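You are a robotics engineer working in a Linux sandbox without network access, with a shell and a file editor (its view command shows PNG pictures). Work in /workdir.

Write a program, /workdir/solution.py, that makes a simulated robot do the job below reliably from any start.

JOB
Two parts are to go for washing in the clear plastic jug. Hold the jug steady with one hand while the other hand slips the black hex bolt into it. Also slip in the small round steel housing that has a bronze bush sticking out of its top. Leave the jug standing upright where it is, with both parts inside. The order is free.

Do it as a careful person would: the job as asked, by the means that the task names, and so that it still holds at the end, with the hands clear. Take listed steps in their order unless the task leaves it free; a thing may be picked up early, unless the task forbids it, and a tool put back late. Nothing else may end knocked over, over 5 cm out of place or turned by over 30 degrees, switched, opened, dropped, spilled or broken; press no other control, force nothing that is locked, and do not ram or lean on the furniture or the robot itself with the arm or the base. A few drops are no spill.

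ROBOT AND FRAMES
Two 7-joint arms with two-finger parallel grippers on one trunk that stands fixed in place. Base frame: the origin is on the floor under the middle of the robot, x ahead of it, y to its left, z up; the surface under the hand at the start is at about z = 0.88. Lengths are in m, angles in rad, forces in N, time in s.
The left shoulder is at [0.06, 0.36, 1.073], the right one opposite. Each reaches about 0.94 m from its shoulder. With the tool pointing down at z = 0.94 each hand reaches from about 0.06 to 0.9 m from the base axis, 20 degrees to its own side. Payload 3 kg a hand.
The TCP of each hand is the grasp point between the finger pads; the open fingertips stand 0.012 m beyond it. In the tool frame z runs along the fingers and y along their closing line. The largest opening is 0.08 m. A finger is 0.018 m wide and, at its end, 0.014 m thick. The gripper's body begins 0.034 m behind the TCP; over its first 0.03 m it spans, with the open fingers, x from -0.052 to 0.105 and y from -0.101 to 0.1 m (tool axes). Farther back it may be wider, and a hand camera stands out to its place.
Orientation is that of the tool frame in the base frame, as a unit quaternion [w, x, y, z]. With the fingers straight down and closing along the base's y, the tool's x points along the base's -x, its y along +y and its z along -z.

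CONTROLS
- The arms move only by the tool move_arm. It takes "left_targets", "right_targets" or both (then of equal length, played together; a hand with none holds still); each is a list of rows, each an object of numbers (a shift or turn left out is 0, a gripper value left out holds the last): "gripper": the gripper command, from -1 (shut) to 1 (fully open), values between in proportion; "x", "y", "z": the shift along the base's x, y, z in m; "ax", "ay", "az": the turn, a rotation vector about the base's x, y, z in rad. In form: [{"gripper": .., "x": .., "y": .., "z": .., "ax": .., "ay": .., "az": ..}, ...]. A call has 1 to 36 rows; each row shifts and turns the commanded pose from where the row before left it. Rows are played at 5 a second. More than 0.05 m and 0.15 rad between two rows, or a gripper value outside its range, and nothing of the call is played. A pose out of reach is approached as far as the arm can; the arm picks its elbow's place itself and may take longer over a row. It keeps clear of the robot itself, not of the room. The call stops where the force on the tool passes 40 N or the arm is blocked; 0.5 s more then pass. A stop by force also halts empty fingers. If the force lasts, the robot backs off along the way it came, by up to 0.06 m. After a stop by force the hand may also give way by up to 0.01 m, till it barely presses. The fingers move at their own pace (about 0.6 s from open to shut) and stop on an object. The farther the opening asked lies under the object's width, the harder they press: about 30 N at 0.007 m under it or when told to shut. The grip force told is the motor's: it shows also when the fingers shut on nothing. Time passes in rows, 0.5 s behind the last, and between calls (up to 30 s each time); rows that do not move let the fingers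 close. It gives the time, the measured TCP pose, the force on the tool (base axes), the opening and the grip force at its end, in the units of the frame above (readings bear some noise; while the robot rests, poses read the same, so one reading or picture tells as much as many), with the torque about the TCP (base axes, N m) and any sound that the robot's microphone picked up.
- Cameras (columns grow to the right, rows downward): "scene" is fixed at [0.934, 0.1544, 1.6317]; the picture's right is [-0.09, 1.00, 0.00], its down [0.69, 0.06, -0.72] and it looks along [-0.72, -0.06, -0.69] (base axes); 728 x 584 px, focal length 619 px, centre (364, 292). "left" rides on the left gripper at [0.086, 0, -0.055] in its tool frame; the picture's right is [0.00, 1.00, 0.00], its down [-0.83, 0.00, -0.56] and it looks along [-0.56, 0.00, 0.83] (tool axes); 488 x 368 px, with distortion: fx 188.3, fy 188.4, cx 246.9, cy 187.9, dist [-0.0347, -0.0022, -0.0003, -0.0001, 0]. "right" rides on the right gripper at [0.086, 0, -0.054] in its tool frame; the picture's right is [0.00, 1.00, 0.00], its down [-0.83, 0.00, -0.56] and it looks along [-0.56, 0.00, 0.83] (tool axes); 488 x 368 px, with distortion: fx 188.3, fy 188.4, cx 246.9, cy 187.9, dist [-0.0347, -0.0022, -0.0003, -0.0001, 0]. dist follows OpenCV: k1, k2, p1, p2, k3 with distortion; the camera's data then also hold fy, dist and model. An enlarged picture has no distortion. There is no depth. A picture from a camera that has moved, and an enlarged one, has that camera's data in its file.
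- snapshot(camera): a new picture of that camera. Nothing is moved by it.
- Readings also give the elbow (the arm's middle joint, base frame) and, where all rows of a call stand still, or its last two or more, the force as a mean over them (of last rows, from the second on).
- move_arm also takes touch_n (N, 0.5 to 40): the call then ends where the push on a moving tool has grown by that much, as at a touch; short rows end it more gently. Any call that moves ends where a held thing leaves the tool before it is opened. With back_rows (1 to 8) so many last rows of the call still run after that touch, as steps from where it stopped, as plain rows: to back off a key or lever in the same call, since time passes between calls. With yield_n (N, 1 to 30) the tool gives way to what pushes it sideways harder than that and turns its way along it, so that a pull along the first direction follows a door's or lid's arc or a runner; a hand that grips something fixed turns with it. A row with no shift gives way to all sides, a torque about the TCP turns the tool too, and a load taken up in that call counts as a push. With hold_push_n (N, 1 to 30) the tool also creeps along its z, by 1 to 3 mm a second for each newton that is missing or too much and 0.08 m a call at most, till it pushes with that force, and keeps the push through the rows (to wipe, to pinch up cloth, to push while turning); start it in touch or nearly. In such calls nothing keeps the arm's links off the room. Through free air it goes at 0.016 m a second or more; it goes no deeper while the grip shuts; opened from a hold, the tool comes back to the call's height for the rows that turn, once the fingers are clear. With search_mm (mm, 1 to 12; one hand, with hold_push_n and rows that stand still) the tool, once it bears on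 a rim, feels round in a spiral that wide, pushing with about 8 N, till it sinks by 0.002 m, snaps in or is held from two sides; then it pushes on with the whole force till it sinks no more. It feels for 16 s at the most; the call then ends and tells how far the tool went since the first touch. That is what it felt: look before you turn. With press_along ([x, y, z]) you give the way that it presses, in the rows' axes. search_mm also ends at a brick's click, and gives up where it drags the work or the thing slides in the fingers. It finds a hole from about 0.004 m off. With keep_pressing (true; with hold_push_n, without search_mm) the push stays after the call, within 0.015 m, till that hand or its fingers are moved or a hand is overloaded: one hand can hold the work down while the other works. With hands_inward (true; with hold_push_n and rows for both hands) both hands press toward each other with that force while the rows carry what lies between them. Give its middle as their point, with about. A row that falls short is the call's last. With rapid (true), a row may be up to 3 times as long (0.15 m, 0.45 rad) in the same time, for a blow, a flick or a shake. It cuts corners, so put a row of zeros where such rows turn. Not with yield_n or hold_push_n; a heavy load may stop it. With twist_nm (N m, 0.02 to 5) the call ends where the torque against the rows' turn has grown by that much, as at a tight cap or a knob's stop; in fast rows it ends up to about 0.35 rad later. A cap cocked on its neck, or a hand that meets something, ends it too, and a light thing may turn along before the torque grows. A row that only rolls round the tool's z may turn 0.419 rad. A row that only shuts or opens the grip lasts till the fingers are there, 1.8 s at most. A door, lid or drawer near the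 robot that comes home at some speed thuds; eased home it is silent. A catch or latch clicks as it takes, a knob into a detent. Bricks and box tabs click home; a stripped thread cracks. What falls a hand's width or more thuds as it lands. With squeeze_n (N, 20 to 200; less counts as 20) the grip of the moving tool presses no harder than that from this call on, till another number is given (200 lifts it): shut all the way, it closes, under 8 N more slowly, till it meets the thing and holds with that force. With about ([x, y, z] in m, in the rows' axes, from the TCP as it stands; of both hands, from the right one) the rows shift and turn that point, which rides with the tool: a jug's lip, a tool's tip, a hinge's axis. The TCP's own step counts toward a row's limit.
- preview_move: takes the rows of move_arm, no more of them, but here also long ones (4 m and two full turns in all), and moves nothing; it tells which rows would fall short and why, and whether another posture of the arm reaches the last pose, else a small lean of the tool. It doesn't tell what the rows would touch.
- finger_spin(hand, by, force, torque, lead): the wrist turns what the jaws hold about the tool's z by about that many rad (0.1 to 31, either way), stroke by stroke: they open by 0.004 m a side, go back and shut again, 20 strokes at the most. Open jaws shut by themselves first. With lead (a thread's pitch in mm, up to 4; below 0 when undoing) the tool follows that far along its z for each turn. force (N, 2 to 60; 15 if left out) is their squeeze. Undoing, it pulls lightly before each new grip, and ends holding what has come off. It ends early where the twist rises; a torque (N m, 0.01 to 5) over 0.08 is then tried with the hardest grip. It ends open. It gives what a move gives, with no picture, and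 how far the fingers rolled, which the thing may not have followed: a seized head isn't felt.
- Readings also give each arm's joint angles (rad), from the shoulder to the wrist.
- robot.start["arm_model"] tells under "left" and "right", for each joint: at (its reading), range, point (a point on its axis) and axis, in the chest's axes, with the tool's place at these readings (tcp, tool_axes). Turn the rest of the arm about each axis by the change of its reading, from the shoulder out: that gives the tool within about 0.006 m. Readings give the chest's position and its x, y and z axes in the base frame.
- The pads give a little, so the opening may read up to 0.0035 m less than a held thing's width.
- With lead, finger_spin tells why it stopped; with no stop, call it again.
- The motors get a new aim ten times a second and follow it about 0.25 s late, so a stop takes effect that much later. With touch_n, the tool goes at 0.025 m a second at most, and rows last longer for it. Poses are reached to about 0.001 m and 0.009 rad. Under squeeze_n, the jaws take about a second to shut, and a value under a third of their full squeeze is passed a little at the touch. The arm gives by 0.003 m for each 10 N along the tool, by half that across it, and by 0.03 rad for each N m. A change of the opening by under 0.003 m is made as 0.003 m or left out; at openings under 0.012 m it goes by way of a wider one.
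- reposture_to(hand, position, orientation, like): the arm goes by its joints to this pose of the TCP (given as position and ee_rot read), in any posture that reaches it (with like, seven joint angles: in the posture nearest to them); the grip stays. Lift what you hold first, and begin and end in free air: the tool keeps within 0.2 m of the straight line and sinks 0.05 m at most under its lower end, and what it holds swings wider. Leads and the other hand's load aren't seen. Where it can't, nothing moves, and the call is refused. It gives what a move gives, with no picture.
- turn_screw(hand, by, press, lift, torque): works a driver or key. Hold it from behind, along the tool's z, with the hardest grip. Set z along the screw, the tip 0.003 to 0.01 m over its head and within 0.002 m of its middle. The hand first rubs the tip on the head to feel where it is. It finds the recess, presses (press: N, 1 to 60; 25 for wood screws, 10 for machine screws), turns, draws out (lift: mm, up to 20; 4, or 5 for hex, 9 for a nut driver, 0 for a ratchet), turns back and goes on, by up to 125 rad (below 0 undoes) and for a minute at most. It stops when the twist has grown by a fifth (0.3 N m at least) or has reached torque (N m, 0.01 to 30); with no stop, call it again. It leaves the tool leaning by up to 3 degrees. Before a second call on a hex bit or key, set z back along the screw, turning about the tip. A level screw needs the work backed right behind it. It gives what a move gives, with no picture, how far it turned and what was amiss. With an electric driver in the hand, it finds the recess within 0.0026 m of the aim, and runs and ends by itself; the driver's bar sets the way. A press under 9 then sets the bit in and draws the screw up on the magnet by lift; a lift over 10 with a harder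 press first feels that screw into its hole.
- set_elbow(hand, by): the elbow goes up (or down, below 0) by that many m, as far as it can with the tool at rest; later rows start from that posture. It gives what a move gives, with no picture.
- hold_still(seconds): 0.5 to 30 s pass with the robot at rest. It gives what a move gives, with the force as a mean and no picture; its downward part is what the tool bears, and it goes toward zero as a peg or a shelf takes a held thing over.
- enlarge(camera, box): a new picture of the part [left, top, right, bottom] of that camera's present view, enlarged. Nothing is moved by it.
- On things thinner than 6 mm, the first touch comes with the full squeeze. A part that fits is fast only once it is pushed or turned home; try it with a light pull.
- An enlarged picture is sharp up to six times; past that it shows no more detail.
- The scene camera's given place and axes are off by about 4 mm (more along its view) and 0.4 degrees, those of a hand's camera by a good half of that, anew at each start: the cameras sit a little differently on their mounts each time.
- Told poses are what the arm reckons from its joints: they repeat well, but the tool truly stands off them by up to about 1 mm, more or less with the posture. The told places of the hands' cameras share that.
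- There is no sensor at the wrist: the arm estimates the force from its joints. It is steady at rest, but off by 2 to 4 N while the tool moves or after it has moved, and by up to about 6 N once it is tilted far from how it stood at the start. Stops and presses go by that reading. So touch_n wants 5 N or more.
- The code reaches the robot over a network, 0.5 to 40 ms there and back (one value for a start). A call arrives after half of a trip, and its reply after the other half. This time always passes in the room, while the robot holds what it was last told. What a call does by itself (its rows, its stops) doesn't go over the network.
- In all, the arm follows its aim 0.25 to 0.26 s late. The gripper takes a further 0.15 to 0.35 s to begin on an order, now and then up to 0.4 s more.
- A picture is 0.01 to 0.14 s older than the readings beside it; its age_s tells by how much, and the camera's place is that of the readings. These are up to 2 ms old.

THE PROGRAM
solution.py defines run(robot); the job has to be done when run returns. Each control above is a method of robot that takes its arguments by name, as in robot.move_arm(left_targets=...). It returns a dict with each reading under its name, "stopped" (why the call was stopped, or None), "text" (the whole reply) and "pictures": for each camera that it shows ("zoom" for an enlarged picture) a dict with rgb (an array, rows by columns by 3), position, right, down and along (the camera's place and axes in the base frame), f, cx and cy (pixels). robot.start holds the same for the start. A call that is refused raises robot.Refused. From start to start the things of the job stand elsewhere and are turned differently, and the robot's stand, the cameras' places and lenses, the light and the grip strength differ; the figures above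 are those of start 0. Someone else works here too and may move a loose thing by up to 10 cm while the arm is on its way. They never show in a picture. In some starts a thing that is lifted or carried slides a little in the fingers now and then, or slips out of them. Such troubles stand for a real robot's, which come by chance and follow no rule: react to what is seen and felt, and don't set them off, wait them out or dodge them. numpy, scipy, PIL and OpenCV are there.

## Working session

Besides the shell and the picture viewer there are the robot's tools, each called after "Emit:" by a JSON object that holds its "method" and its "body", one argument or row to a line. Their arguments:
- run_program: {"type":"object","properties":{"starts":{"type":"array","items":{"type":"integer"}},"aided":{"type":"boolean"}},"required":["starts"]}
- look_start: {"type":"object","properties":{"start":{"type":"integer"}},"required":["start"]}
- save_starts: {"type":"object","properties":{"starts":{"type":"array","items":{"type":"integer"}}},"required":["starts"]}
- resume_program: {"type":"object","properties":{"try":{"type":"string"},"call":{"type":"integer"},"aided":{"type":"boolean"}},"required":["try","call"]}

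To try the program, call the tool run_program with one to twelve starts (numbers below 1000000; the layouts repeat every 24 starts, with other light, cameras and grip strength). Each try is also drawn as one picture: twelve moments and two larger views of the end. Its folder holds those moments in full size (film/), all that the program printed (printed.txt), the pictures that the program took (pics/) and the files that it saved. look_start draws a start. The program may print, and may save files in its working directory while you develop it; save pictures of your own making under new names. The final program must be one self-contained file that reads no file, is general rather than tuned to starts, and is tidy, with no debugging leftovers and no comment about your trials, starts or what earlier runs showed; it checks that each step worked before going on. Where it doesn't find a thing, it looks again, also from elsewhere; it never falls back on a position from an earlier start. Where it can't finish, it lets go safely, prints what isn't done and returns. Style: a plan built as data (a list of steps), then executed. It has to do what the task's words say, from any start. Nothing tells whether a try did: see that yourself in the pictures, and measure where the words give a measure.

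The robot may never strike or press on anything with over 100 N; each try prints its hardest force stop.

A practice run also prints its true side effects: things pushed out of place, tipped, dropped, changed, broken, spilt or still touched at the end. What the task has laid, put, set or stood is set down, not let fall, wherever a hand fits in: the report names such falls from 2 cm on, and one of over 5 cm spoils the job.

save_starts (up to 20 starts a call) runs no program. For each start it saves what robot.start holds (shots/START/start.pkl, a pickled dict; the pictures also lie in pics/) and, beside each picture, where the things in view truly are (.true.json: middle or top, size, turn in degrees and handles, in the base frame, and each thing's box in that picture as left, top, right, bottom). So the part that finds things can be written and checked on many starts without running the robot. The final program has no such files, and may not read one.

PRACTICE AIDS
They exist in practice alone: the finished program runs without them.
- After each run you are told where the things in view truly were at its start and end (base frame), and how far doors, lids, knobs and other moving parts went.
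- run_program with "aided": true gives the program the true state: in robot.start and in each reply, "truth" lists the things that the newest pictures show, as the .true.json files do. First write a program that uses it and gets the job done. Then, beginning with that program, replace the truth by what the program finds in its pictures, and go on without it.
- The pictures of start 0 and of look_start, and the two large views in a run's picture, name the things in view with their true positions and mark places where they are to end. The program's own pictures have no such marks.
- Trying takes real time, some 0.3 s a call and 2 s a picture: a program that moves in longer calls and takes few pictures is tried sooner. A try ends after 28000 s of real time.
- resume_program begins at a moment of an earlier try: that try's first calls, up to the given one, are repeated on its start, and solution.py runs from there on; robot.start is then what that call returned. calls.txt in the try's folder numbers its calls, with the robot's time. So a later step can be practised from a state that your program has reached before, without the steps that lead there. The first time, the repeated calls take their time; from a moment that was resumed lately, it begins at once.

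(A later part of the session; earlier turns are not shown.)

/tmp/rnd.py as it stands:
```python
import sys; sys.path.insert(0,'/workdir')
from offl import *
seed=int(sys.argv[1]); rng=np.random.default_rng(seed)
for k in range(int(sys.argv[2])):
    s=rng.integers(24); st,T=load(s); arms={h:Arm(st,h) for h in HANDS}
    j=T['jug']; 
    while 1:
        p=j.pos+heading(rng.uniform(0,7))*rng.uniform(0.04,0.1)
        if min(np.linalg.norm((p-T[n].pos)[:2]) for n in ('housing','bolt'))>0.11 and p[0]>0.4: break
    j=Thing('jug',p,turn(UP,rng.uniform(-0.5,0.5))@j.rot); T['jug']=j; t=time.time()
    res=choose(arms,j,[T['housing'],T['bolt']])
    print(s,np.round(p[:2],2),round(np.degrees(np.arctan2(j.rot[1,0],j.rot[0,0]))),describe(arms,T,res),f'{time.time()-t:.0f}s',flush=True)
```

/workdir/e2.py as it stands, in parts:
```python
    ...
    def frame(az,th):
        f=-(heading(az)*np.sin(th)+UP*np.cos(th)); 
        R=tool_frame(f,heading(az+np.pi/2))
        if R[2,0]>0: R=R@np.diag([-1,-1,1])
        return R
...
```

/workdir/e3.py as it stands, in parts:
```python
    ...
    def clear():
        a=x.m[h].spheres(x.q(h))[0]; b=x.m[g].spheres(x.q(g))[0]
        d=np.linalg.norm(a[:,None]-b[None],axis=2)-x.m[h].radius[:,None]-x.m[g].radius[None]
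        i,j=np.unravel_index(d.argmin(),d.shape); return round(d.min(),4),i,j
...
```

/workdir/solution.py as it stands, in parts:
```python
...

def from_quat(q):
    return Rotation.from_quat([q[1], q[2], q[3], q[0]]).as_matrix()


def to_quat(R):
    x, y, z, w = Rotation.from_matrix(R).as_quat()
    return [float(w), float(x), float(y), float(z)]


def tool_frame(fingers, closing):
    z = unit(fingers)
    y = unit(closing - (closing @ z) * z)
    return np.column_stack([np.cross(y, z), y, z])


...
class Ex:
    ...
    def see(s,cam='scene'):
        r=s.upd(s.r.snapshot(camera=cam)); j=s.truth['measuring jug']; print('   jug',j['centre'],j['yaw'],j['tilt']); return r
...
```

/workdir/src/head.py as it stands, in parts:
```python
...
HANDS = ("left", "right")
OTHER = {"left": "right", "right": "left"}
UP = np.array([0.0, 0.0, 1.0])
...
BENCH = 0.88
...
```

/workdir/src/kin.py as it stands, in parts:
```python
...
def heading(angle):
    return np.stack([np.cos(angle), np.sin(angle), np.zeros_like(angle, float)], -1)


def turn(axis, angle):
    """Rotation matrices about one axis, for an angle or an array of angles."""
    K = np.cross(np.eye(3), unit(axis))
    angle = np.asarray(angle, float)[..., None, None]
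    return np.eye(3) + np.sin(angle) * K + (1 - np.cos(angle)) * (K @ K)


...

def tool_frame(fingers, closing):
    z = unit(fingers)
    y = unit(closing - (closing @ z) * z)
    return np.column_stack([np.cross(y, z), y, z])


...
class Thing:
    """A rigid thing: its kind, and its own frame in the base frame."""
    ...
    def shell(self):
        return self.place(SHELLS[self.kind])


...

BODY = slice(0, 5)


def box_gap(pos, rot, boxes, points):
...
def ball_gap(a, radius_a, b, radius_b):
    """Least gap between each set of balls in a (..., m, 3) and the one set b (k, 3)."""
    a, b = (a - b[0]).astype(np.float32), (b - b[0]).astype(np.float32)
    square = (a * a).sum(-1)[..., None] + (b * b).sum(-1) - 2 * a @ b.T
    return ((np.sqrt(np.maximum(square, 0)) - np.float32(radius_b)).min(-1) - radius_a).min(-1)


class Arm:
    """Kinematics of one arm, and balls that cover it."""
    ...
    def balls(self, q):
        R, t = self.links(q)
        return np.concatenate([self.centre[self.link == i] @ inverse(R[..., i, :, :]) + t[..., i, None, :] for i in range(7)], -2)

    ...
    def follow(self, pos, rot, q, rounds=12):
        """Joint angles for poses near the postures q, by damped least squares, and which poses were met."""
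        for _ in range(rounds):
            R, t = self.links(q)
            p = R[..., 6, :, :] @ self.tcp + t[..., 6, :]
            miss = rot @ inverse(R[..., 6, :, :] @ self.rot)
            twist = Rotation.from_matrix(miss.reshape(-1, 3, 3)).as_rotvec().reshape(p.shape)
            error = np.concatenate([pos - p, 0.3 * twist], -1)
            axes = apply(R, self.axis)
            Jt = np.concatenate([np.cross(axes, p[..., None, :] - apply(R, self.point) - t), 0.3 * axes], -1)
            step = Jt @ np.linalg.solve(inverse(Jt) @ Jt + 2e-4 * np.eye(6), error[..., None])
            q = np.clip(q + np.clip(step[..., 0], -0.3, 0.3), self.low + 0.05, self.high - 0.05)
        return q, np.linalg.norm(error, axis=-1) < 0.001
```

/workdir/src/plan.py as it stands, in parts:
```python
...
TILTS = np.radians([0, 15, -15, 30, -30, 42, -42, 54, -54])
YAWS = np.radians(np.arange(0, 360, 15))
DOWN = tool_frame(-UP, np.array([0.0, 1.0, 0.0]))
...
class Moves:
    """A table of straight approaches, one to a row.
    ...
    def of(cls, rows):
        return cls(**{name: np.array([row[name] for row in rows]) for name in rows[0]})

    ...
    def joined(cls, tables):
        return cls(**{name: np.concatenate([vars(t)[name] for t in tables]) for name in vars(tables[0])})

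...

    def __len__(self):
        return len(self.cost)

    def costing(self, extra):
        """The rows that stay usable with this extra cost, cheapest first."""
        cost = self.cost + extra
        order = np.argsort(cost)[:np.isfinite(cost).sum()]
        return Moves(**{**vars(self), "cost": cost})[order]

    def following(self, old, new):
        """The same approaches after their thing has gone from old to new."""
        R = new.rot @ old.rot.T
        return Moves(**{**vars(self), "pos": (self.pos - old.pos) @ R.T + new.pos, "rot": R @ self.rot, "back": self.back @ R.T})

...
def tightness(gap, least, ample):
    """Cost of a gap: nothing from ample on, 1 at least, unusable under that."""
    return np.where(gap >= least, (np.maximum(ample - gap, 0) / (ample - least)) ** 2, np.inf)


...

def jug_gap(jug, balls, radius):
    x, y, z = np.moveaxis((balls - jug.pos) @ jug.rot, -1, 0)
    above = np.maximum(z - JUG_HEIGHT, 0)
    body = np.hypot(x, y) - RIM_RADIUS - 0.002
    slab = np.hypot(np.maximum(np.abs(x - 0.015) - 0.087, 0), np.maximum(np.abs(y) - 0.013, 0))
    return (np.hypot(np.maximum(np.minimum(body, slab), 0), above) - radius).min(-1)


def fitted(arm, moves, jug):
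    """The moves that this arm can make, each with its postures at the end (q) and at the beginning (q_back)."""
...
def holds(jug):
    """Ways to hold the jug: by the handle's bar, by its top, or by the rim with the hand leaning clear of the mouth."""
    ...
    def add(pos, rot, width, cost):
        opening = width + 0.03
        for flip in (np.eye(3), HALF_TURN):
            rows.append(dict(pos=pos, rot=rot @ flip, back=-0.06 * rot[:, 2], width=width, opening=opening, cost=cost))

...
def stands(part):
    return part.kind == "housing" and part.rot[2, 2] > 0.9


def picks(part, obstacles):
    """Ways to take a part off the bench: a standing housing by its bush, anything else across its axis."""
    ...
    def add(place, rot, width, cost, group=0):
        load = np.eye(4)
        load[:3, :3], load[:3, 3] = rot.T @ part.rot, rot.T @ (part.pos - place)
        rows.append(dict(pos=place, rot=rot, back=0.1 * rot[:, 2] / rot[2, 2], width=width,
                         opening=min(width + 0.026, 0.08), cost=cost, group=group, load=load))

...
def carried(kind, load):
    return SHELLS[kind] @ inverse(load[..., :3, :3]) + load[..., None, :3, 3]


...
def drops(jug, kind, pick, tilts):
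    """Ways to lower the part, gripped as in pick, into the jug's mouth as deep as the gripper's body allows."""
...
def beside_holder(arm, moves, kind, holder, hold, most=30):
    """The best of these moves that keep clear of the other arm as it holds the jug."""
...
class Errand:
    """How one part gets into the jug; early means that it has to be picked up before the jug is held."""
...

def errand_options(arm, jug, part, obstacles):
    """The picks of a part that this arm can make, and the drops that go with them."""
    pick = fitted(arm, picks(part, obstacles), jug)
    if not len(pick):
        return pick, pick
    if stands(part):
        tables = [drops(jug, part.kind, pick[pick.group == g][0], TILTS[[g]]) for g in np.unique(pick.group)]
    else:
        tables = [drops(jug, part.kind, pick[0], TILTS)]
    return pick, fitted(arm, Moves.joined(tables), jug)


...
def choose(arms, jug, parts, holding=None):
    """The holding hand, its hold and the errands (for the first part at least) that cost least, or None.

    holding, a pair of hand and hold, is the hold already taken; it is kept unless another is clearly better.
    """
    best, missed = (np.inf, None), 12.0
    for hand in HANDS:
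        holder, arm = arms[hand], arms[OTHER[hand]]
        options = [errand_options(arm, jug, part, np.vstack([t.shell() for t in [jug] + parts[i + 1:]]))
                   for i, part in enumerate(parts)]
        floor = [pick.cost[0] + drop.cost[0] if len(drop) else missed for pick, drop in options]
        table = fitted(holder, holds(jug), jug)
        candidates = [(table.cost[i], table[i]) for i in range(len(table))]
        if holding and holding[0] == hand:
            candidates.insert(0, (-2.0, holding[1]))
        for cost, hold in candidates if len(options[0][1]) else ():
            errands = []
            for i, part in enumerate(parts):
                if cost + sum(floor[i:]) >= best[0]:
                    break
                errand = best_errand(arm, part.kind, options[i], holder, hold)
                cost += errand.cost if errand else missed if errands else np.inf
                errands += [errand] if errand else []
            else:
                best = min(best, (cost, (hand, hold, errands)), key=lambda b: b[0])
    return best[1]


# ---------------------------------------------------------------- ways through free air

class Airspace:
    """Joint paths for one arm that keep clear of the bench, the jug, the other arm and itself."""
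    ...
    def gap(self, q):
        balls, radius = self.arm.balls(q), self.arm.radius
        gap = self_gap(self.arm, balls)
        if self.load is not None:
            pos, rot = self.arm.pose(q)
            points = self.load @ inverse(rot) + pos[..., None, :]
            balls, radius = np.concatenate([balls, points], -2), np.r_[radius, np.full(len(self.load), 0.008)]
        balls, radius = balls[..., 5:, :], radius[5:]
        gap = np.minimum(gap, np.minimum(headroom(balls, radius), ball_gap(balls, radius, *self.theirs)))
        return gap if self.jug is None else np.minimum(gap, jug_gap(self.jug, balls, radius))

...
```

```bash
cd /workdir; export OMP_NUM_THREADS=1 OPENBLAS_NUM_THREADS=1; python3 - <<'E'
s=open('src/plan.py').read()
# choose with a carried part
old=s[s.index("def errand_options("):s.index("# ---------------------------------------------------------------- ways through free air")]
new='''def drops_for(arm, jug, part, pick):
    """The drops that this arm can make after these picks; a standing housing stays upright."""
    if not len(pick):
        return pick
    if stands(part):
        tables = [drops(jug, part.kind, pick[pick.group == g][0], TILTS[[g]]) for g in np.unique(pick.group)]
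        return fitted(arm, Moves.joined(tables), jug)
    return fitted(arm, drops(jug, part.kind, pick[0], TILTS), jug)


def best_errand(arm, kind, pick, drop, holder, hold):
    drop = beside_holder(arm, drop, kind, holder, hold, 60)
    errands = []
    for group in np.unique(drop.group) if len(drop) else ():
        ways = pick[pick.group == group]
        free = beside_holder(arm, ways[:40], kind, holder, hold, 4)
        cost = drop.cost[drop.group == group][0]
        errands.append(Errand(kind, ways[0], True, cost + ways.cost[0] + 2.0))
        if len(free):
            errands.append(Errand(kind, free[0], False, cost + free.cost[0]))
    return min(errands, key=lambda e: e.cost, default=None)


def choose(arms, jug, parts, held):
    """The holding hand, its hold and the errands (for the first part at least) that cost least, or None.

    held tells what each hand has now. A hold is kept unless another is clearly better; a part in hand stays there.
    """
    best, missed = (np.inf, None), 12.0
    for hand in HANDS:
        holder, arm = arms[hand], arms[OTHER[hand]]
        mine, theirs = held.get(hand), held.get(OTHER[hand])
        if mine and mine.kind != "jug":
            continue
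        options = []
        for i, part in enumerate(parts):
            if theirs and theirs.kind == part.kind:
                pick = Moves.of([vars(theirs.move)])
            else:
                pick = fitted(arm, picks(part, np.vstack([t.shell() for t in [jug] + parts[i + 1:]])), jug)
            options.append((pick, drops_for(arm, jug, part, pick)))
        floor = [pick.cost[0] + drop.cost[0] if len(drop) else missed for pick, drop in options]
        table = fitted(holder, holds(jug), jug)
        candidates = ([(-2.0, mine.move)] if mine else []) + [(table.cost[i], table[i]) for i in range(len(table))]
        for cost, hold in candidates if len(options[0][1]) else ():
            errands = []
            for i, part in enumerate(parts):
                if cost + sum(floor[i:]) >= best[0]:
                    break
                errand = best_errand(arm, part.kind, *options[i], holder, hold)
                cost += errand.cost if errand else missed if errands else np.inf
                errands += [errand] if errand else []
            else:
                best = min(best, (cost, (hand, hold, errands)), key=lambda b: b[0])
    return best[1]


def stations(poses):
    """A table of places for the tool to go to, with no approach."""
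    return Moves.of([dict(pos=pos, rot=rot, back=np.zeros(3), cost=0.0) for pos, rot in poses])


def vantages(target, distance):
    """Tool poses from which the hand's camera looks at the target from that far."""
    rots = [turn(UP, yaw) @ turn(np.eye(3)[1], tilt) @ DOWN for yaw, tilt in product(YAWS, (-0.25, 0, 0.25))]
    return stations((target - rot @ (CAMERA_PLACE + distance * CAMERA_AXIS), rot) for rot in rots)


def waiting_places(side, height, rot):
    """Tool poses over a hand's own side of the bench, turned about the vertical only."""
    return stations((np.array([x, side * y, height]), turn(UP, yaw) @ rot)
                    for x, y, yaw in product((0.42, 0.52), (0.15, 0.25, 0.35, 0.45, 0.58), YAWS[::2]))


'''
s=s.replace(old,new)
open('src/plan.py','w').write(s)
s=open('src/kin.py').read()
s=s.replace("BODY = slice(0, 5)\n","BODY = slice(0, 5)\nCAMERA_PLACE, CAMERA_AXIS = np.array([0.086, 0, -0.055]), np.array([-0.56, 0, 0.83])\n")
s=s.replace("def tool_frame(",'''def from_quat(q):
    return Rotation.from_quat(np.roll(q, -1)).as_matrix()


def to_quat(R):
    return np.roll(Rotation.from_matrix(R).as_quat(), 1).tolist()


def twist(old, new):
    """The rotation vector that takes one orientation to another."""
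    return Rotation.from_matrix(new @ old.T).as_rotvec()


def tool_frame(''')
s=s.replace("""            twist = Rotation.from_matrix(miss.reshape(-1, 3, 3)).as_rotvec().reshape(p.shape)
            error = np.concatenate([pos - p, 0.3 * twist], -1)
""","""            miss = Rotation.from_matrix(miss.reshape(-1, 3, 3)).as_rotvec().reshape(p.shape)
            error = np.concatenate([pos - p, 0.3 * miss], -1)
""")
open('src/kin.py','w').write(s)
s=open('offl.py').read()
s=s.replace("[T['housing'],T['bolt']])","[T['housing'],T['bolt']],{})")
open('offl.py','w').write(s)
s=open('/tmp/rnd.py').read().replace("[T['housing'],T['bolt']])","[T['housing'],T['bolt']],{})"); open('/tmp/rnd.py','w').write(s)
E
cat > src/rig.py <<'E'


# ---------------------------------------------------------------- the robot's controls

class Setback(Exception):
    """A step did not pass its check."""


class Rig:
    """The robot with its latest readings, and its elementary moves."""

    def __init__(self, robot):
        self.robot, self.readings = robot, dict(robot.start)
        self.arms = {hand: Arm(robot.start, hand) for hand in HANDS}
        self.first_poses = {hand: self.pose(hand) for hand in HANDS}

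    def call(self, control, **arguments):
        try:
            reply = getattr(self.robot, control)(**arguments)
        except self.robot.Refused as refusal:
            raise Setback(f"{control} was refused: {refusal}") from refusal
        self.readings.update(reply)
        return reply

    def pose(self, hand):
        return np.array(self.readings[f"{hand}_position"], float), from_quat(self.readings[f"{hand}_ee_rot"])

    def posture(self, hand):
        return np.array(self.readings[f"{hand}_joint angles"], float)

    def width(self, hand):
        return self.readings[f"{hand}_gripper_width"]

    def is_at(self, hand, pos, rot, tolerance):
        here, turned = self.pose(hand)
        return np.linalg.norm(here - pos) < tolerance and np.linalg.norm(twist(turned, rot)) < 0.05

    def fingers(self, hand, opening, **options):
        rows = [{"gripper": float(np.clip(opening / 0.04 - 1, -1, 1))}, {}, {}]
        self.call("move_arm", **{f"{hand}_targets": rows}, **options)

    def straight(self, hand, pos, rot, **options):
        """Moves the tool along a straight line; tells whether it arrived."""
        here, turned = self.pose(hand)
        shift, spin = pos - here, twist(turned, rot)
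        count = int(min(max(np.linalg.norm(shift) / 0.015, np.linalg.norm(spin) / 0.1), 35)) + 1
        row = dict(zip(("x", "y", "z", "ax", "ay", "az"), (np.r_[shift, spin] / count).tolist()))
        self.call("move_arm", **{f"{hand}_targets": [dict(row) for _ in range(count)]}, **options)
        return self.is_at(hand, pos, rot, 0.004)

    def swing(self, hand, q, pos, rot):
        """Moves the arm by its joints; tells whether it arrived."""
        self.call("reposture_to", hand=hand, position=pos.tolist(), orientation=to_quat(rot), like=q.tolist())
        return self.is_at(hand, pos, rot, 0.01)

    def camera(self, name):
        """The data of a camera as it stands now."""
        data = dict(self.robot.start["pictures"][name])
        if name in HANDS:
            (first_pos, first_rot), (pos, rot) = self.first_poses[name], self.pose(name)
            R = rot @ first_rot.T
            data.update({axis: R @ data[axis] for axis in ("right", "down", "along")}, position=pos + R @ (data["position"] - first_pos))
        return data

    def picture(self, name, target=None, radius=None):
        """A camera's whole picture, or an enlarged one of the ball around the target (None if that is out of view)."""
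        if target is None:
            return self.call("snapshot", camera=name)["pictures"][name]
        camera = self.camera(name)
        size = np.array(camera["rgb"].shape[1::-1])
        middle, depth = project(camera, target)
        if depth < 0.05 or np.any(middle < 0) or np.any(middle > size):
            return None
        half = np.minimum(camera["f"] * radius / depth * size / size[1], size / 2)
        middle = np.clip(middle, half, size - half)
        return self.call("enlarge", camera=name, box=np.r_[middle - half, middle + half].astype(int).tolist())["pictures"]["zoom"]
E
cat > src/see.py <<'E'


# ---------------------------------------------------------------- seeing

def project(camera, points):
    """Pixels (..., 2) and depths of points of the base frame."""
    local = (points - camera["position"]) @ np.column_stack([camera["right"], camera["down"], camera["along"]])
    depth = local[..., 2]
    flat = local[..., :2] / np.maximum(depth, 0.01)[..., None]
    if camera.get("dist") is not None:
        square = np.minimum((flat * flat).sum(-1, keepdims=True), 4)
        flat = flat * (1 + camera["dist"][0] * square + camera["dist"][1] * square ** 2)
    return flat * (camera["f"], camera.get("fy", camera["f"])) + (camera["cx"], camera["cy"]), depth
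E
cat > src/job.py <<'E'


# ---------------------------------------------------------------- the job

PARTS = ("housing", "bolt")
TOUCH = 9.0
ROUNDS = 12


@dataclass
class Grip:
    """What a hand has, and the approach by which it took it."""
    kind: str
    move: Moves


class Job:
    """What is known and done so far, the plan for the rest, and the actions that its steps name."""

    def __init__(self, robot):
        self.rig = Rig(robot)
        self.arms = self.rig.arms
        self.things = {}
        self.held = {}
        self.delivered = set()
        self.finished = False

    # ---- planning

    def plan(self):
        """The steps still to do, as a list of (action, arguments...)."""
        wanted = sorted((kind for kind in PARTS if kind not in self.delivered), key=lambda kind: not self.hand_with(kind))
        missing = [kind for kind in ["jug"] + wanted if kind not in self.things]
        if missing:
            return [(self.find, kind) for kind in missing]
        if not wanted:
            return [(self.clear_hands,), (self.inspect,)]
        choice = choose(self.arms, self.things["jug"], [self.things[kind] for kind in wanted], self.held)
        if choice is None:
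            return [(self.clear_hands,), (self.forget, "no way was found to hold the jug and reach a part")]
        holder, hold, errands = choice
        carrier, steps = OTHER[holder], []
        holding = holder in self.held and self.held[holder].move is hold
        if not holding:
            steps += [(self.let_go,)]
        for errand in errands:
            take = [] if self.hand_with(errand.kind) else [(self.pick, carrier, errand.kind, errand.pick)]
            if errand.early and take:
                steps += [(self.let_go,), (self.stand_by, holder, errand.pick), *take]
                take, holding = [], False
            if not holding:
                steps += [(self.stand_by, carrier, hold), (self.hold, holder, hold, self.things["jug"])]
                holding = True
            steps += [*take, (self.slip_in, carrier)]
        return steps

    def hand_with(self, kind):
        return next((hand for hand, grip in self.held.items() if grip.kind == kind), None)

    def forget(self, reason):
        self.things.clear()
        raise Setback(reason)

    # ---- moving

    def check_grips(self):
        """Notices a thing that is no longer between the fingers."""
        for hand, grip in list(self.held.items()):
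            if self.rig.width(hand) < 0.4 * grip.move.width:
                self.things.pop(grip.kind, None)
                if grip.kind == "jug":
                    self.let_go()
                else:
                    del self.held[hand]
                raise Setback(f"the {grip.kind} has left the {hand} hand")

    def travel(self, hand, moves):
        """Takes the hand through free air to the beginning of the first of these moves that can be reached; gives that move."""
        rig, arm, grip = self.rig, self.arms[hand], self.held.get(hand)
        load = carried(grip.kind, grip.move.load) if grip else None
        space = Airspace(arm, self.arms[OTHER[hand]], rig.posture(OTHER[hand]), self.things.get("jug"), load)
        for move in moves:
            path = space.path(rig.posture(hand), move.q_back)
            if path is None:
                continue
            legs = [q for a, b in zip([rig.posture(hand)] + path, path)
                    for q in np.linspace(a, b, int((np.abs(b - a) * (1, 1, 1, 1, 0.7, 0.7, 0.4)).max() / 0.6) + 2)[1:]]
            for q in legs:
                arrived = rig.swing(hand, q, *arm.pose(q))
                self.check_grips()
                if not arrived:
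                    raise Setback(f"the {hand} arm was stopped on its way")
            return move
        raise Setback(f"there is no free way for the {hand} arm")

    def go_near(self, hand, places, *avoid):
        """Goes to one of these places: a near one, well clear of the other arm, also in the postures to avoid."""
        arm, other = self.arms[hand], self.arms[OTHER[hand]]
        places = fitted(arm, places, self.things.get("jug"))
        if len(places):
            theirs = other.balls(np.array([self.rig.posture(OTHER[hand]), *avoid]))
            gap = np.min([ball_gap(places.balls[:, 0], arm.radius, balls, other.radius) for balls in theirs], 0)
            places = places.costing(4 * tightness(gap, 0.03, 0.2) + 0.3 * np.linalg.norm(places.q - self.rig.posture(hand), axis=1))
        self.travel(hand, places.first(5))

    def stand_by(self, hand, move=None):
        """Leaves the room to the other hand, and to the move that it is about to make."""
        pos, rot = self.rig.pose(hand)
        height, rot = (max(pos[2], BENCH + 0.14), rot) if hand in self.held else (BENCH + 0.36, DOWN)
        self.go_near(hand, waiting_places(self.arms[hand].side, height, rot), *((move.q, move.q_back) if move else ()))

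    def enter(self, hand, move):
        """Makes an approach gently, and backs out of it if the hand meets something."""
        arrived = self.rig.straight(hand, move.pos, move.rot, touch_n=TOUCH)
        if not arrived:
            self.leave(hand, move)
        return arrived

    def leave(self, hand, move):
        if not self.rig.straight(hand, move.pos + move.back, move.rot):
            self.rig.straight(hand, move.pos + move.back, move.rot)

    def take(self, hand, kind, move, squeeze):
        """Makes the approach, shuts the fingers and checks by their opening that they have the thing."""
        if not self.enter(hand, move):
            del self.things[kind]
            raise Setback(f"the {hand} hand met something on its way to the {kind}")
        self.rig.fingers(hand, 0, squeeze_n=squeeze)
        if not max(move.width - 0.005, 0.0012) < self.rig.width(hand) < move.width + 0.006:
            self.rig.fingers(hand, move.opening)
            self.leave(hand, move)
            del self.things[kind]
            raise Setback(f"the {hand} hand missed the {kind}")
        move.q = self.rig.posture(hand)
        self.held[hand] = Grip(kind, move)

    def aim(self, hand, kind, move, planned):
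        """Looks at a thing from close by and shifts the move to where it is; a thing that has moved calls for a new plan."""
        seen = self.look_closely(kind, hand)
        if seen is None:
            del self.things[kind]
            raise Setback(f"the {kind} is no longer where it was")
        self.things[kind] = seen
        if np.linalg.norm(seen.pos - planned.pos) > 0.02 or np.linalg.norm(twist(planned.rot, seen.rot)) > 0.2:
            raise Setback(f"the {kind} is not where it was")
        return move.following(planned, seen)

    # ---- the steps

    def hold(self, hand, hold, planned):
        self.go_near(hand, vantages(planned.pos + UP * 0.08, 0.3))
        self.rig.fingers(hand, 0.08)
        hold = self.aim(hand, "jug", hold, planned)
        hold.q_back = self.arms[hand].follow(hold.pos + hold.back, hold.rot, hold.q_back)[0]
        self.travel(hand, [hold])
        hold = self.aim(hand, "jug", hold, self.things["jug"])
        self.rig.fingers(hand, hold.opening)
        self.rig.straight(hand, hold.pos + hold.back, hold.rot)
        self.take(hand, "jug", hold, 20)

    def pick(self, hand, kind, pick):
        planned = self.things[kind]
        self.travel(hand, [pick])
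        self.rig.fingers(hand, 0.08)
        pick = self.aim(hand, kind, pick, planned)
        self.rig.fingers(hand, pick.opening)
        self.rig.straight(hand, pick.pos + 0.6 * pick.back, pick.rot)
        self.take(hand, kind, pick, 200)
        self.leave(hand, pick)
        self.check_grips()

    def slip_in(self, hand):
        grip, arm, holder = self.held[hand], self.arms[hand], OTHER[hand]
        ways = drops_for(arm, self.things["jug"], self.things[grip.kind], Moves.of([vars(grip.move)]))
        drop = self.travel(hand, beside_holder(arm, ways, grip.kind, self.arms[holder], self.held[holder].move).first(6))
        drop = self.aim(hand, "jug", drop, self.things["jug"])
        self.rig.straight(hand, drop.pos + drop.back, drop.rot)
        self.check_grips()
        arrived = self.enter(hand, drop)
        self.check_grips()
        if not arrived:
            raise Setback(f"the {grip.kind} met something on its way into the jug")
        self.rig.fingers(hand, drop.opening)
        del self.held[hand], self.things[grip.kind]
        self.delivered.add(grip.kind)
        self.leave(hand, drop)
        self.look_closely("jug", hand)

    def let_go(self):
        hand = self.hand_with("jug")
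        if hand:
            hold = self.held.pop(hand).move
            self.rig.fingers(hand, hold.opening)
            self.leave(hand, hold)

    def set_down(self, hand):
        """Puts a part back where it was taken from."""
        pick = self.travel(hand, [self.held[hand].move])
        self.rig.straight(hand, pick.pos, pick.rot, touch_n=TOUCH)
        self.rig.fingers(hand, pick.opening)
        del self.things[self.held.pop(hand).kind]
        self.leave(hand, pick)

    def clear_hands(self):
        holder = self.hand_with("jug")
        for hand in sorted(HANDS, key=lambda hand: hand == holder):
            if hand == holder:
                self.let_go()
            elif hand in self.held:
                self.set_down(hand)
            self.stand_by(hand)


def run(robot):
    job = Job(robot)
    setbacks = 0
    while not job.finished and setbacks < ROUNDS:
        try:
            for action, *arguments in job.plan():
                action(*arguments)
        except Setback as setback:
            setbacks += 1
            print(f"Planning anew: {setback}.")
E
python3 - <<'E'
s=open('/workdir/src/plan.py').read()
s=s.replace('''    def costing(self, extra):''','''    def first(self, count):
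        return [self[i] for i in range(min(count, len(self)))]

    def costing(self, extra):''')
s=s.replace("""    def __len__(self):
        return len(self.cost)
""","""    def __len__(self):
        return np.size(self.cost)
""")
s=s.replace("""def jug_gap(jug, balls, radius):
""","""def jug_gap(jug, balls, radius):
    if jug is None:
        return np.full(balls.shape[:-2], np.inf)
""")
s=s.replace("""        return gap if self.jug is None else np.minimum(gap, jug_gap(self.jug, balls, radius))""","""        return np.minimum(gap, jug_gap(self.jug, balls, radius))""")
s=s.replace("[(table.cost[i], table[i]) for i in range(len(table))]","[(hold.cost, hold) for hold in table.first(len(table))]")
open('/workdir/src/plan.py','w').write(s)
E
cat > src/dev_log.py <<'E'


import pickle, time
LOG = dict(pics=[], truth={}, t0=time.time())
_call = Rig.call
def logged_call(self, control, **a):
    r = _call(self, control, **a)
    for t in r.get('truth') or []:
        old = LOG['truth'].get(t['name'])
        if t['name'] in ('measuring jug', 'bush housing', 'hex bolt'):
            if old is None or np.linalg.norm(np.subtract(old['centre'], t['centre'])) > 0.002 or abs(old['yaw'] - t['yaw']) > 2:
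                if not (LOG['job'].hand_with(t['name'].split()[1]) and t['name'] != 'measuring jug' and control != 'enlarge'):
                    print('      truth', t['name'], t['centre'], t['yaw'], t['tilt'], 'after', control)
                LOG['truth'][t['name']] = t
            LOG.setdefault('now', {})[t['name']] = t
    LOG['n'] = LOG.get('n', 0) + 1
    if r.get('stopped') or 'heard' in r.get('text', ''): print('      !', control, 'call', LOG['n'], r.get('stopped'), 'heard' in r['text'] and r['text'][r['text'].index('heard'):][:40], {h: (self.width(h), self.readings[h + '_force']) for h in HANDS})
    for name, p in (r.get('pictures') or {}).items():
        LOG['pics'].append(dict(n=LOG['n'], name=name, camera=a.get('camera'), tag=LOG.get('tag'), data={k: v for k, v in p.items() if k != 'rgb'}, truth=r.get('truth'),
            q={h: self.posture(h) for h in HANDS}, width={h: self.width(h) for h in HANDS}, held={h: g.kind for h, g in LOG['job'].held.items()}))
    return r
Rig.call = logged_call
def wrap(name):
    f = getattr(Job, name)
    def g(self, *a, **k):
        LOG['job'] = self; t = time.process_time()
        print(f"[{self.rig.readings['t']:.0f}s c{LOG.get('n', 0)}] {name}", *[x for x in a if isinstance(x, str)], *[f"pos{np.round(x.pos, 3)} z{np.round(x.rot[:, 2], 2)} w{getattr(x, 'width', 0):.3f} c{x.cost:.1f}" for x in a if isinstance(x, Moves)])
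        r = f(self, *a, **k)
        if name == 'plan': print('    ', [s[0].__name__ for s in r], f'{time.process_time() - t:.1f}s cpu')
        if name in ('take',): print('     width', self.rig.width(a[0]), self.rig.readings[a[0] + '_grip_force'])
        return r
    g.__name__ = name
    setattr(Job, name, g)
for _n in ('plan', 'hold', 'pick', 'slip_in', 'take', 'enter', 'stand_by', 'set_down', 'clear_hands', 'find', 'inspect'): wrap(_n)
_run = run
def run(robot):
    try: _run(robot)
    finally:
        pickle.dump((LOG['pics'], {k: v for k, v in robot.start.items() if k != 'pictures'}), open('log.pkl', 'wb'))
        print('cpu', round(time.process_time()), 'real', round(time.time() - LOG['t0']))
E
cat > src/dev_truth.py <<'E'


def true_thing(kind, truth):
    t = next((t for t in truth or [] if t['name'] == {'jug': 'measuring jug', 'housing': 'bush housing', 'bolt': 'hex bolt'}[kind]), None)
    if t is None: return None
    c, a = np.array(t['centre']), np.radians(t['yaw'])
    if kind == 'jug': return Thing(kind, np.r_[(c - 0.015 * heading(a))[:2], BENCH], turn(UP, a))
    if kind == 'housing': return Thing(kind, c - 0.015 * UP, np.eye(3))
    return Thing(kind, c, tool_frame(turn(UP, a - np.pi / 2) @ np.array([0.9976, 0, 0.07]), UP))
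def find(self, kind):
    LOG['tag'] = 'find ' + kind
    t = true_thing(kind, self.rig.readings['truth'])
    if t is None or self.rig.readings['t'] > 0:
        self.rig.picture('scene'); t = true_thing(kind, self.rig.readings['truth'])
    if t is None: self.clear_hands(); raise Setback('not seen')
    self.rig.picture('scene', t.pos + UP * (0.08 if kind == 'jug' else 0.01), 0.15 if kind == 'jug' else 0.08)
    self.things[kind] = t
def look_closely(self, kind, hand):
    LOG['tag'] = 'close ' + kind
    t = self.things[kind]
    self.rig.picture(hand, t.pos + UP * (0.08 if kind == 'jug' else 0.01), 0.14 if kind == 'jug' else 0.08)
    return true_thing(kind, self.rig.readings['truth'])
def inspect(self):
    LOG['tag'] = 'inspect'
    self.rig.picture('scene', self.things['jug'].pos + UP * 0.08, 0.15)
    self.finished = True
Job.find, Job.look_closely, Job.inspect = find, look_closely, inspect
E
cat > mk.sh <<'E'
#!/bin/bash
cd /workdir/src; F="head.py kin.py plan.py see.py rig.py job.py"
case $1 in truth) F="$F dev_truth.py dev_log.py";; log) F="$F dev_log.py";; esac
cat $F > ../solution.py; python3 -m py_compile ../solution.py && wc -l ../solution.py
E
chmod +x mk.sh; ./mk.sh truth; python3 -c "
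import pickle; st=pickle.load(open('/workdir/shots/0/start.pkl','rb')); print({k:(v if k!='rgb' else v.shape) for k,v in st['pictures']['left'].items()}); print({k:(v if k!='rgb' else v.shape) for k,v in st['pictures']['scene'].items()})"
```

```text
1043 ../solution.py
{'position': array([0.3623, 0.3204, 1.3485]), 'right': array([1.0e-04, 1.0e+00, 2.7e-03]), 'down': array([ 0.8271, -0.0017,  0.562 ]), 'along': array([ 0.562 ,  0.0021, -0.8271]), 'f': 188.3, 'cx': 246.9, 'cy': 187.9, 'fy': 188.4, 'dist': array([-0.0347, -0.0022, -0.0003, -0.0001,  0.    ]), 'model': 'radial', 'age_s': 0.042, 'rgb': (368, 488, 3)}
{'position': array([0.934 , 0.1544, 1.6317]), 'right': array([-0.0899,  0.996 ,  0.    ]), 'down': array([ 0.6897,  0.0622, -0.7214]), 'along': array([-0.7185, -0.0648, -0.6925]), 'f': 619.4, 'cx': 364.0, 'cy': 292.0, 'age_s': 0.068, 'rgb': (584, 728, 3)}
```

Emit:
{"method": "run_program", "body": {
  "starts": [0,1],
  "aided": true
}}

```text
start 0: the program ran to its end; ended at 209 s after 147 calls; force stops 0; side effects: jug is still touched; picture: runs/009_start0/film.png
truly, at the start (base frame, m): measuring jug middle [0.415, 0.005, 0.952], turned -175.0 degrees; hex bolt middle [0.562, 0.102, 0.888], turned 89.0 degrees; bush housing middle [0.371, 0.277, 0.895], turned -12.0 degrees; left bronze bush middle [0.371, 0.277, 0.913], slid to 0.0 (shut 0.0, open 0.016); lock washer middle [0.517, 0.261, 0.883], turned 147.0 degrees; lock washer middle [0.517, 0.233, 0.883], turned 178.0 degrees; long shaft key middle [0.524, 0.448, 0.893], turned 89.0 degrees; lock washer middle [0.515, 0.203, 0.883], turned -142.0 degrees; scouring sponge middle [0.55, -0.225, 0.896]; lock washer middle [0.514, 0.169, 0.883], turned 75.0 degrees
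truly, at the end (base frame, m): measuring jug middle [0.415, 0.005, 0.953], turned -175.0 degrees; hex bolt middle [0.562, 0.102, 0.888], turned 89.0 degrees; bush housing middle [0.341, 0.142, 0.908], turned -155.0 degrees; left bronze bush middle [0.324, 0.146, 0.9], slid to -0.0 (shut 0.0, open 0.016); lock washer middle [0.514, 0.169, 0.883], turned 75.0 degrees; lock washer middle [0.514, 0.137, 0.883], turned 22.0 degrees; lock washer middle [0.515, 0.203, 0.883], turned -142.0 degrees; lock washer middle [0.512, 0.107, 0.883], turned -35.0 degrees; lock washer middle [0.517, 0.233, 0.883], turned 178.0 degrees; lock washer middle [0.517, 0.261, 0.883], turned 147.0 degrees; scouring sponge middle [0.55, -0.225, 0.896]; oil brush middle [0.42, -0.312, 0.884], turned -98.0 degrees; long shaft key middle [0.524, 0.448, 0.893], turned 89.0 degrees; retaining ring middle [0.696, 0.146, 0.881], turned 90.0 degrees; back-up plate middle [0.672, 0.339, 0.887], turned 90.0 degrees
truly, parts that move: left bronze bush slides from 0 (shut) to 16 (open) mm: 0 at the start, 0 to 0 on the way, -0 at the end
2s c89] plan
     ['pick', 'slip_in', 'pick', 'slip_in'] 2.0s cpu
[122s c89] pick right housing pos[0.373 0.138 0.938] z[-0.07 -0.25 -0.97] w0.024 c0.4
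[129s c94] take right housing pos[0.373 0.138 0.938] z[-0.07 -0.25 -0.97] w0.024 c0.4
[129s c94] enter right pos[0.373 0.138 0.938] z[-0.07 -0.25 -0.97] w0.024 c0.4
      truth bush housing [0.37, 0.138, 0.908] -154.0 114 after move_arm
Planning anew: the right hand missed the housing.
[139s c99] plan
     ['find'] 0.0s cpu
[139s c99] find housing
[139s c101] plan
     ['pick', 'slip_in', 'pick', 'slip_in'] 1.9s cpu
[139s c101] pick right housing pos[0.37  0.138 0.938] z[-0.07 -0.25 -0.97] w0.024 c0.4
[146s c106] take right housing pos[0.37  0.138 0.938] z[-0.07 -0.25 -0.97] w0.024 c0.4
[146s c106] enter right pos[0.37  0.138 0.938] z[-0.07 -0.25 -0.97] w0.024 c0.4
      truth bush housing [0.363, 0.139, 0.908] -154.0 114 after move_arm
Planning anew: the right hand missed the housing.
[156s c111] plan
     ['find'] 0.0s cpu
[156s c111] find housing
[156s c113] plan
     ['pick', 'slip_in', 'pick', 'slip_in'] 2.0s cpu
[156s c113] pick right housing pos[0.363 0.139 0.938] z[-0.07 -0.25 -0.97] w0.024 c0.4
[162s c118] take right housing pos[0.363 0.139 0.938] z[-0.07 -0.25 -0.97] w0.024 c0.4
[162s c118] enter right pos[0.363 0.139 0.938] z[-0.07 -0.25 -0.97] w0.024 c0.4
      truth bush housing [0.358, 0.14, 0.908] -155.0 114 after move_arm
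Planning anew: the right hand missed the housing.
[173s c123] plan
     ['find'] 0.0s cpu
[173s c123] find housing
[173s c125] plan
     ['pick', 'slip_in', 'pick', 'slip_in'] 2.1s cpu
[173s c125] pick right housing pos[0.358 0.14  0.938] z[-0.07 -0.25 -0.97] w0.024 c0.4
[180s c130] take right housing pos[0.358 0.14  0.938] z[-0.07 -0.25 -0.97] w0.024 c0.4
[180s c130] enter right pos[0.358 0.14  0.938] z[-0.07 -0.25 -0.97] w0.024 c0.4
      truth bush housing [0.349, 0.141, 0.908] -155.0 114 after move_arm
Planning anew: the right hand missed the housing.
[191s c135] plan
     ['find'] 0.0s cpu
[191s c135] find housing
[191s c137] plan
     ['pick', 'slip_in', 'pick', 'slip_in'] 2.0s cpu
[191s c137] pick right housing pos[0.349 0.141 0.938] z[-0.07 -0.25 -0.97] w0.024 c0.5
[198s c142] take right housing pos[0.349 0.141 0.938] z[-0.07 -0.25 -0.97] w0.024 c0.5
[198s c142] enter right pos[0.349 0.141 0.938] z[-0.07 -0.25 -0.97] w0.024 c0.5
      truth bush housing [0.341, 0.142, 0.908] -155.0 114 after move_arm
Planning anew: the right hand missed the housing.
cpu 27 real 386

start 1: the program ran to its end; ended at 249 s after 150 calls; force stops 0; side effects: washer was pushed out of place; jug is still touched; picture: runs/009_start1/film.png
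truly, at the start (base frame, m): measuring jug middle [0.767, -0.138, 0.952], turned -160.0 degrees; hex bolt middle [0.562, 0.052, 0.888], turned 89.0 degrees; bush housing middle [0.408, 0.183, 0.895], turned 135.0 degrees; scouring sponge middle [0.55, -0.275, 0.896]; lock washer middle [0.517, 0.184, 0.883], turned 178.0 degrees; lock washer middle [0.517, 0.212, 0.883], turned 147.0 degrees; lock washer middle [0.514, 0.153, 0.883], turned -142.0 degrees; lock washer middle [0.514, 0.119, 0.883], turned 75.0 degrees; left bronze bush middle [0.408, 0.183, 0.913], slid to 0.0 (shut 0.0, open 0.016); back-up plate middle [0.672, 0.289, 0.887], turned 90.0 degrees; lock washer middle [0.514, 0.087, 0.883], turned 22.0 degrees; retaining ring middle [0.696, 0.096, 0.881], turned 90.0 degrees; lock washer middle [0.512, 0.057, 0.883], turned -35.0 degrees; long shaft key middle [0.524, 0.398, 0.893], turned 89.0 degrees; red shop rag middle [0.582, -0.447, 0.883], its own corners [[0.655, -0.536, 0.883], [0.67, -0.379, 0.883], [0.514, -0.361, 0.886], [0.498, -0.517, 0.883]], 100% lying open; oil brush middle [0.42, -0.362, 0.884], turned -98.0 degrees
truly, at the end (base frame, m): measuring jug middle [0.767, -0.138, 0.953], turned -161.0 degrees; hex bolt middle [0.571, 0.05, 0.888], turned 94.0 degrees; bush housing middle [0.529, 0.038, 0.908], turned -136.0 degrees; lock washer middle [0.514, 0.153, 0.883], turned -142.0 degrees; lock washer middle [0.517, 0.184, 0.883], turned 178.0 degrees; lock washer middle [0.514, 0.119, 0.883], turned 75.0 degrees; lock washer middle [0.517, 0.212, 0.883], turned 147.0 degrees; lock washer middle [0.514, 0.087, 0.883], turned 22.0 degrees; left bronze bush middle [0.545, 0.031, 0.9], slid to -0.0 (shut 0.0, open 0.016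); retaining ring middle [0.696, 0.096, 0.881], turned 90.0 degrees; scouring sponge middle [0.55, -0.275, 0.896]; back-up plate middle [0.672, 0.289, 0.887], turned 90.0 degrees; lock washer middle [0.544, -0.008, 0.883], turned -52.0 degrees; check scale middle [0.863, -0.38, 0.914], turned 90.0 degrees; long shaft key middle [0.524, 0.398, 0.893], turned 89.0 degrees; red shop rag middle [0.582, -0.447, 0.883], its own corners [[0.655, -0.536, 0.883], [0.67, -0.379, 0.883], [0.514, -0.361, 0.886], [0.498, -0.517, 0.883]], 100% lying open
truly, parts that move: left bronze bush slides from 0 (shut) to 16 (open) mm: 0 at the start, 0 to 0 on the way, -0 at the end; scale tare key slides from 0 (shut) to 2 (open) mm: -0 at the start, -0 to -0 on the way, -0 at the end; scale power key slides from 0 (shut) to 2 (open) mm: -0 at the start, -0 to -0 on the way, -0 at the end
.4  -0.7  -0.59] w0.024 c1.1
[155s c97] take left housing pos[0.528 0.02  0.939] z[-0.4  -0.7  -0.59] w0.024 c1.1
[155s c97] enter left pos[0.528 0.02  0.939] z[-0.4  -0.7  -0.59] w0.024 c1.1
      truth bush housing [0.525, 0.024, 0.908] -135.0 115 after move_arm
Planning anew: the left hand missed the housing.
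[168s c102] plan
     ['find'] 0.0s cpu
[168s c102] find housing
[168s c104] plan
     ['pick', 'slip_in', 'pick', 'slip_in'] 2.5s cpu
[168s c104] pick left housing pos[0.525 0.024 0.939] z[-0.4  -0.7  -0.59] w0.024 c1.1
[176s c109] take left housing pos[0.525 0.024 0.939] z[-0.4  -0.7  -0.59] w0.024 c1.1
[176s c109] enter left pos[0.525 0.024 0.939] z[-0.4  -0.7  -0.59] w0.024 c1.1
      truth bush housing [0.523, 0.028, 0.908] -137.0 117 after move_arm
      truth bush housing [0.526, 0.028, 0.908] -138.0 114 after move_arm
Planning anew: the left hand missed the housing.
[188s c114] plan
     ['find'] 0.0s cpu
[188s c114] find housing
[188s c116] plan
     ['pick', 'slip_in', 'pick', 'slip_in'] 2.7s cpu
[188s c116] pick left housing pos[0.526 0.028 0.939] z[-0.4  -0.7  -0.59] w0.024 c1.1
[196s c121] take left housing pos[0.526 0.028 0.939] z[-0.4  -0.7  -0.59] w0.024 c1.1
[196s c121] enter left pos[0.526 0.028 0.939] z[-0.4  -0.7  -0.59] w0.024 c1.1
      truth bush housing [0.525, 0.032, 0.908] -136.0 114 after move_arm
Planning anew: the left hand missed the housing.
[209s c126] plan
     ['find'] 0.0s cpu
[209s c126] find housing
[209s c128] plan
     ['pick', 'slip_in', 'pick', 'slip_in'] 2.5s cpu
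[209s c128] pick left housing pos[0.525 0.031 0.939] z[-0.4  -0.7  -0.59] w0.024 c1.1
[217s c133] take left housing pos[0.525 0.031 0.939] z[-0.4  -0.7  -0.59] w0.024 c1.1
[217s c133] enter left pos[0.525 0.031 0.939] z[-0.4  -0.7  -0.59] w0.024 c1.1
      truth bush housing [0.526, 0.034, 0.908] -135.0 113 after move_arm
Planning anew: the left hand missed the housing.
[229s c138] plan
     ['find'] 0.0s cpu
[229s c138] find housing
[229s c140] plan
     ['pick', 'slip_in', 'pick', 'slip_in'] 2.3s cpu
[229s c140] pick left housing pos[0.527 0.034 0.939] z[-0.4  -0.7  -0.59] w0.024 c1.1
[237s c145] take left housing pos[0.527 0.034 0.939] z[-0.4  -0.7  -0.59] w0.024 c1.1
[237s c145] enter left pos[0.527 0.034 0.939] z[-0.4  -0.7  -0.59] w0.024 c1.1
      truth hex bolt [0.571, 0.05, 0.888] 94.0 86 after move_arm
      truth bush housing [0.528, 0.038, 0.908] -134.0 113 after move_arm
Planning anew: the left hand missed the housing.
cpu 31 real 426
```

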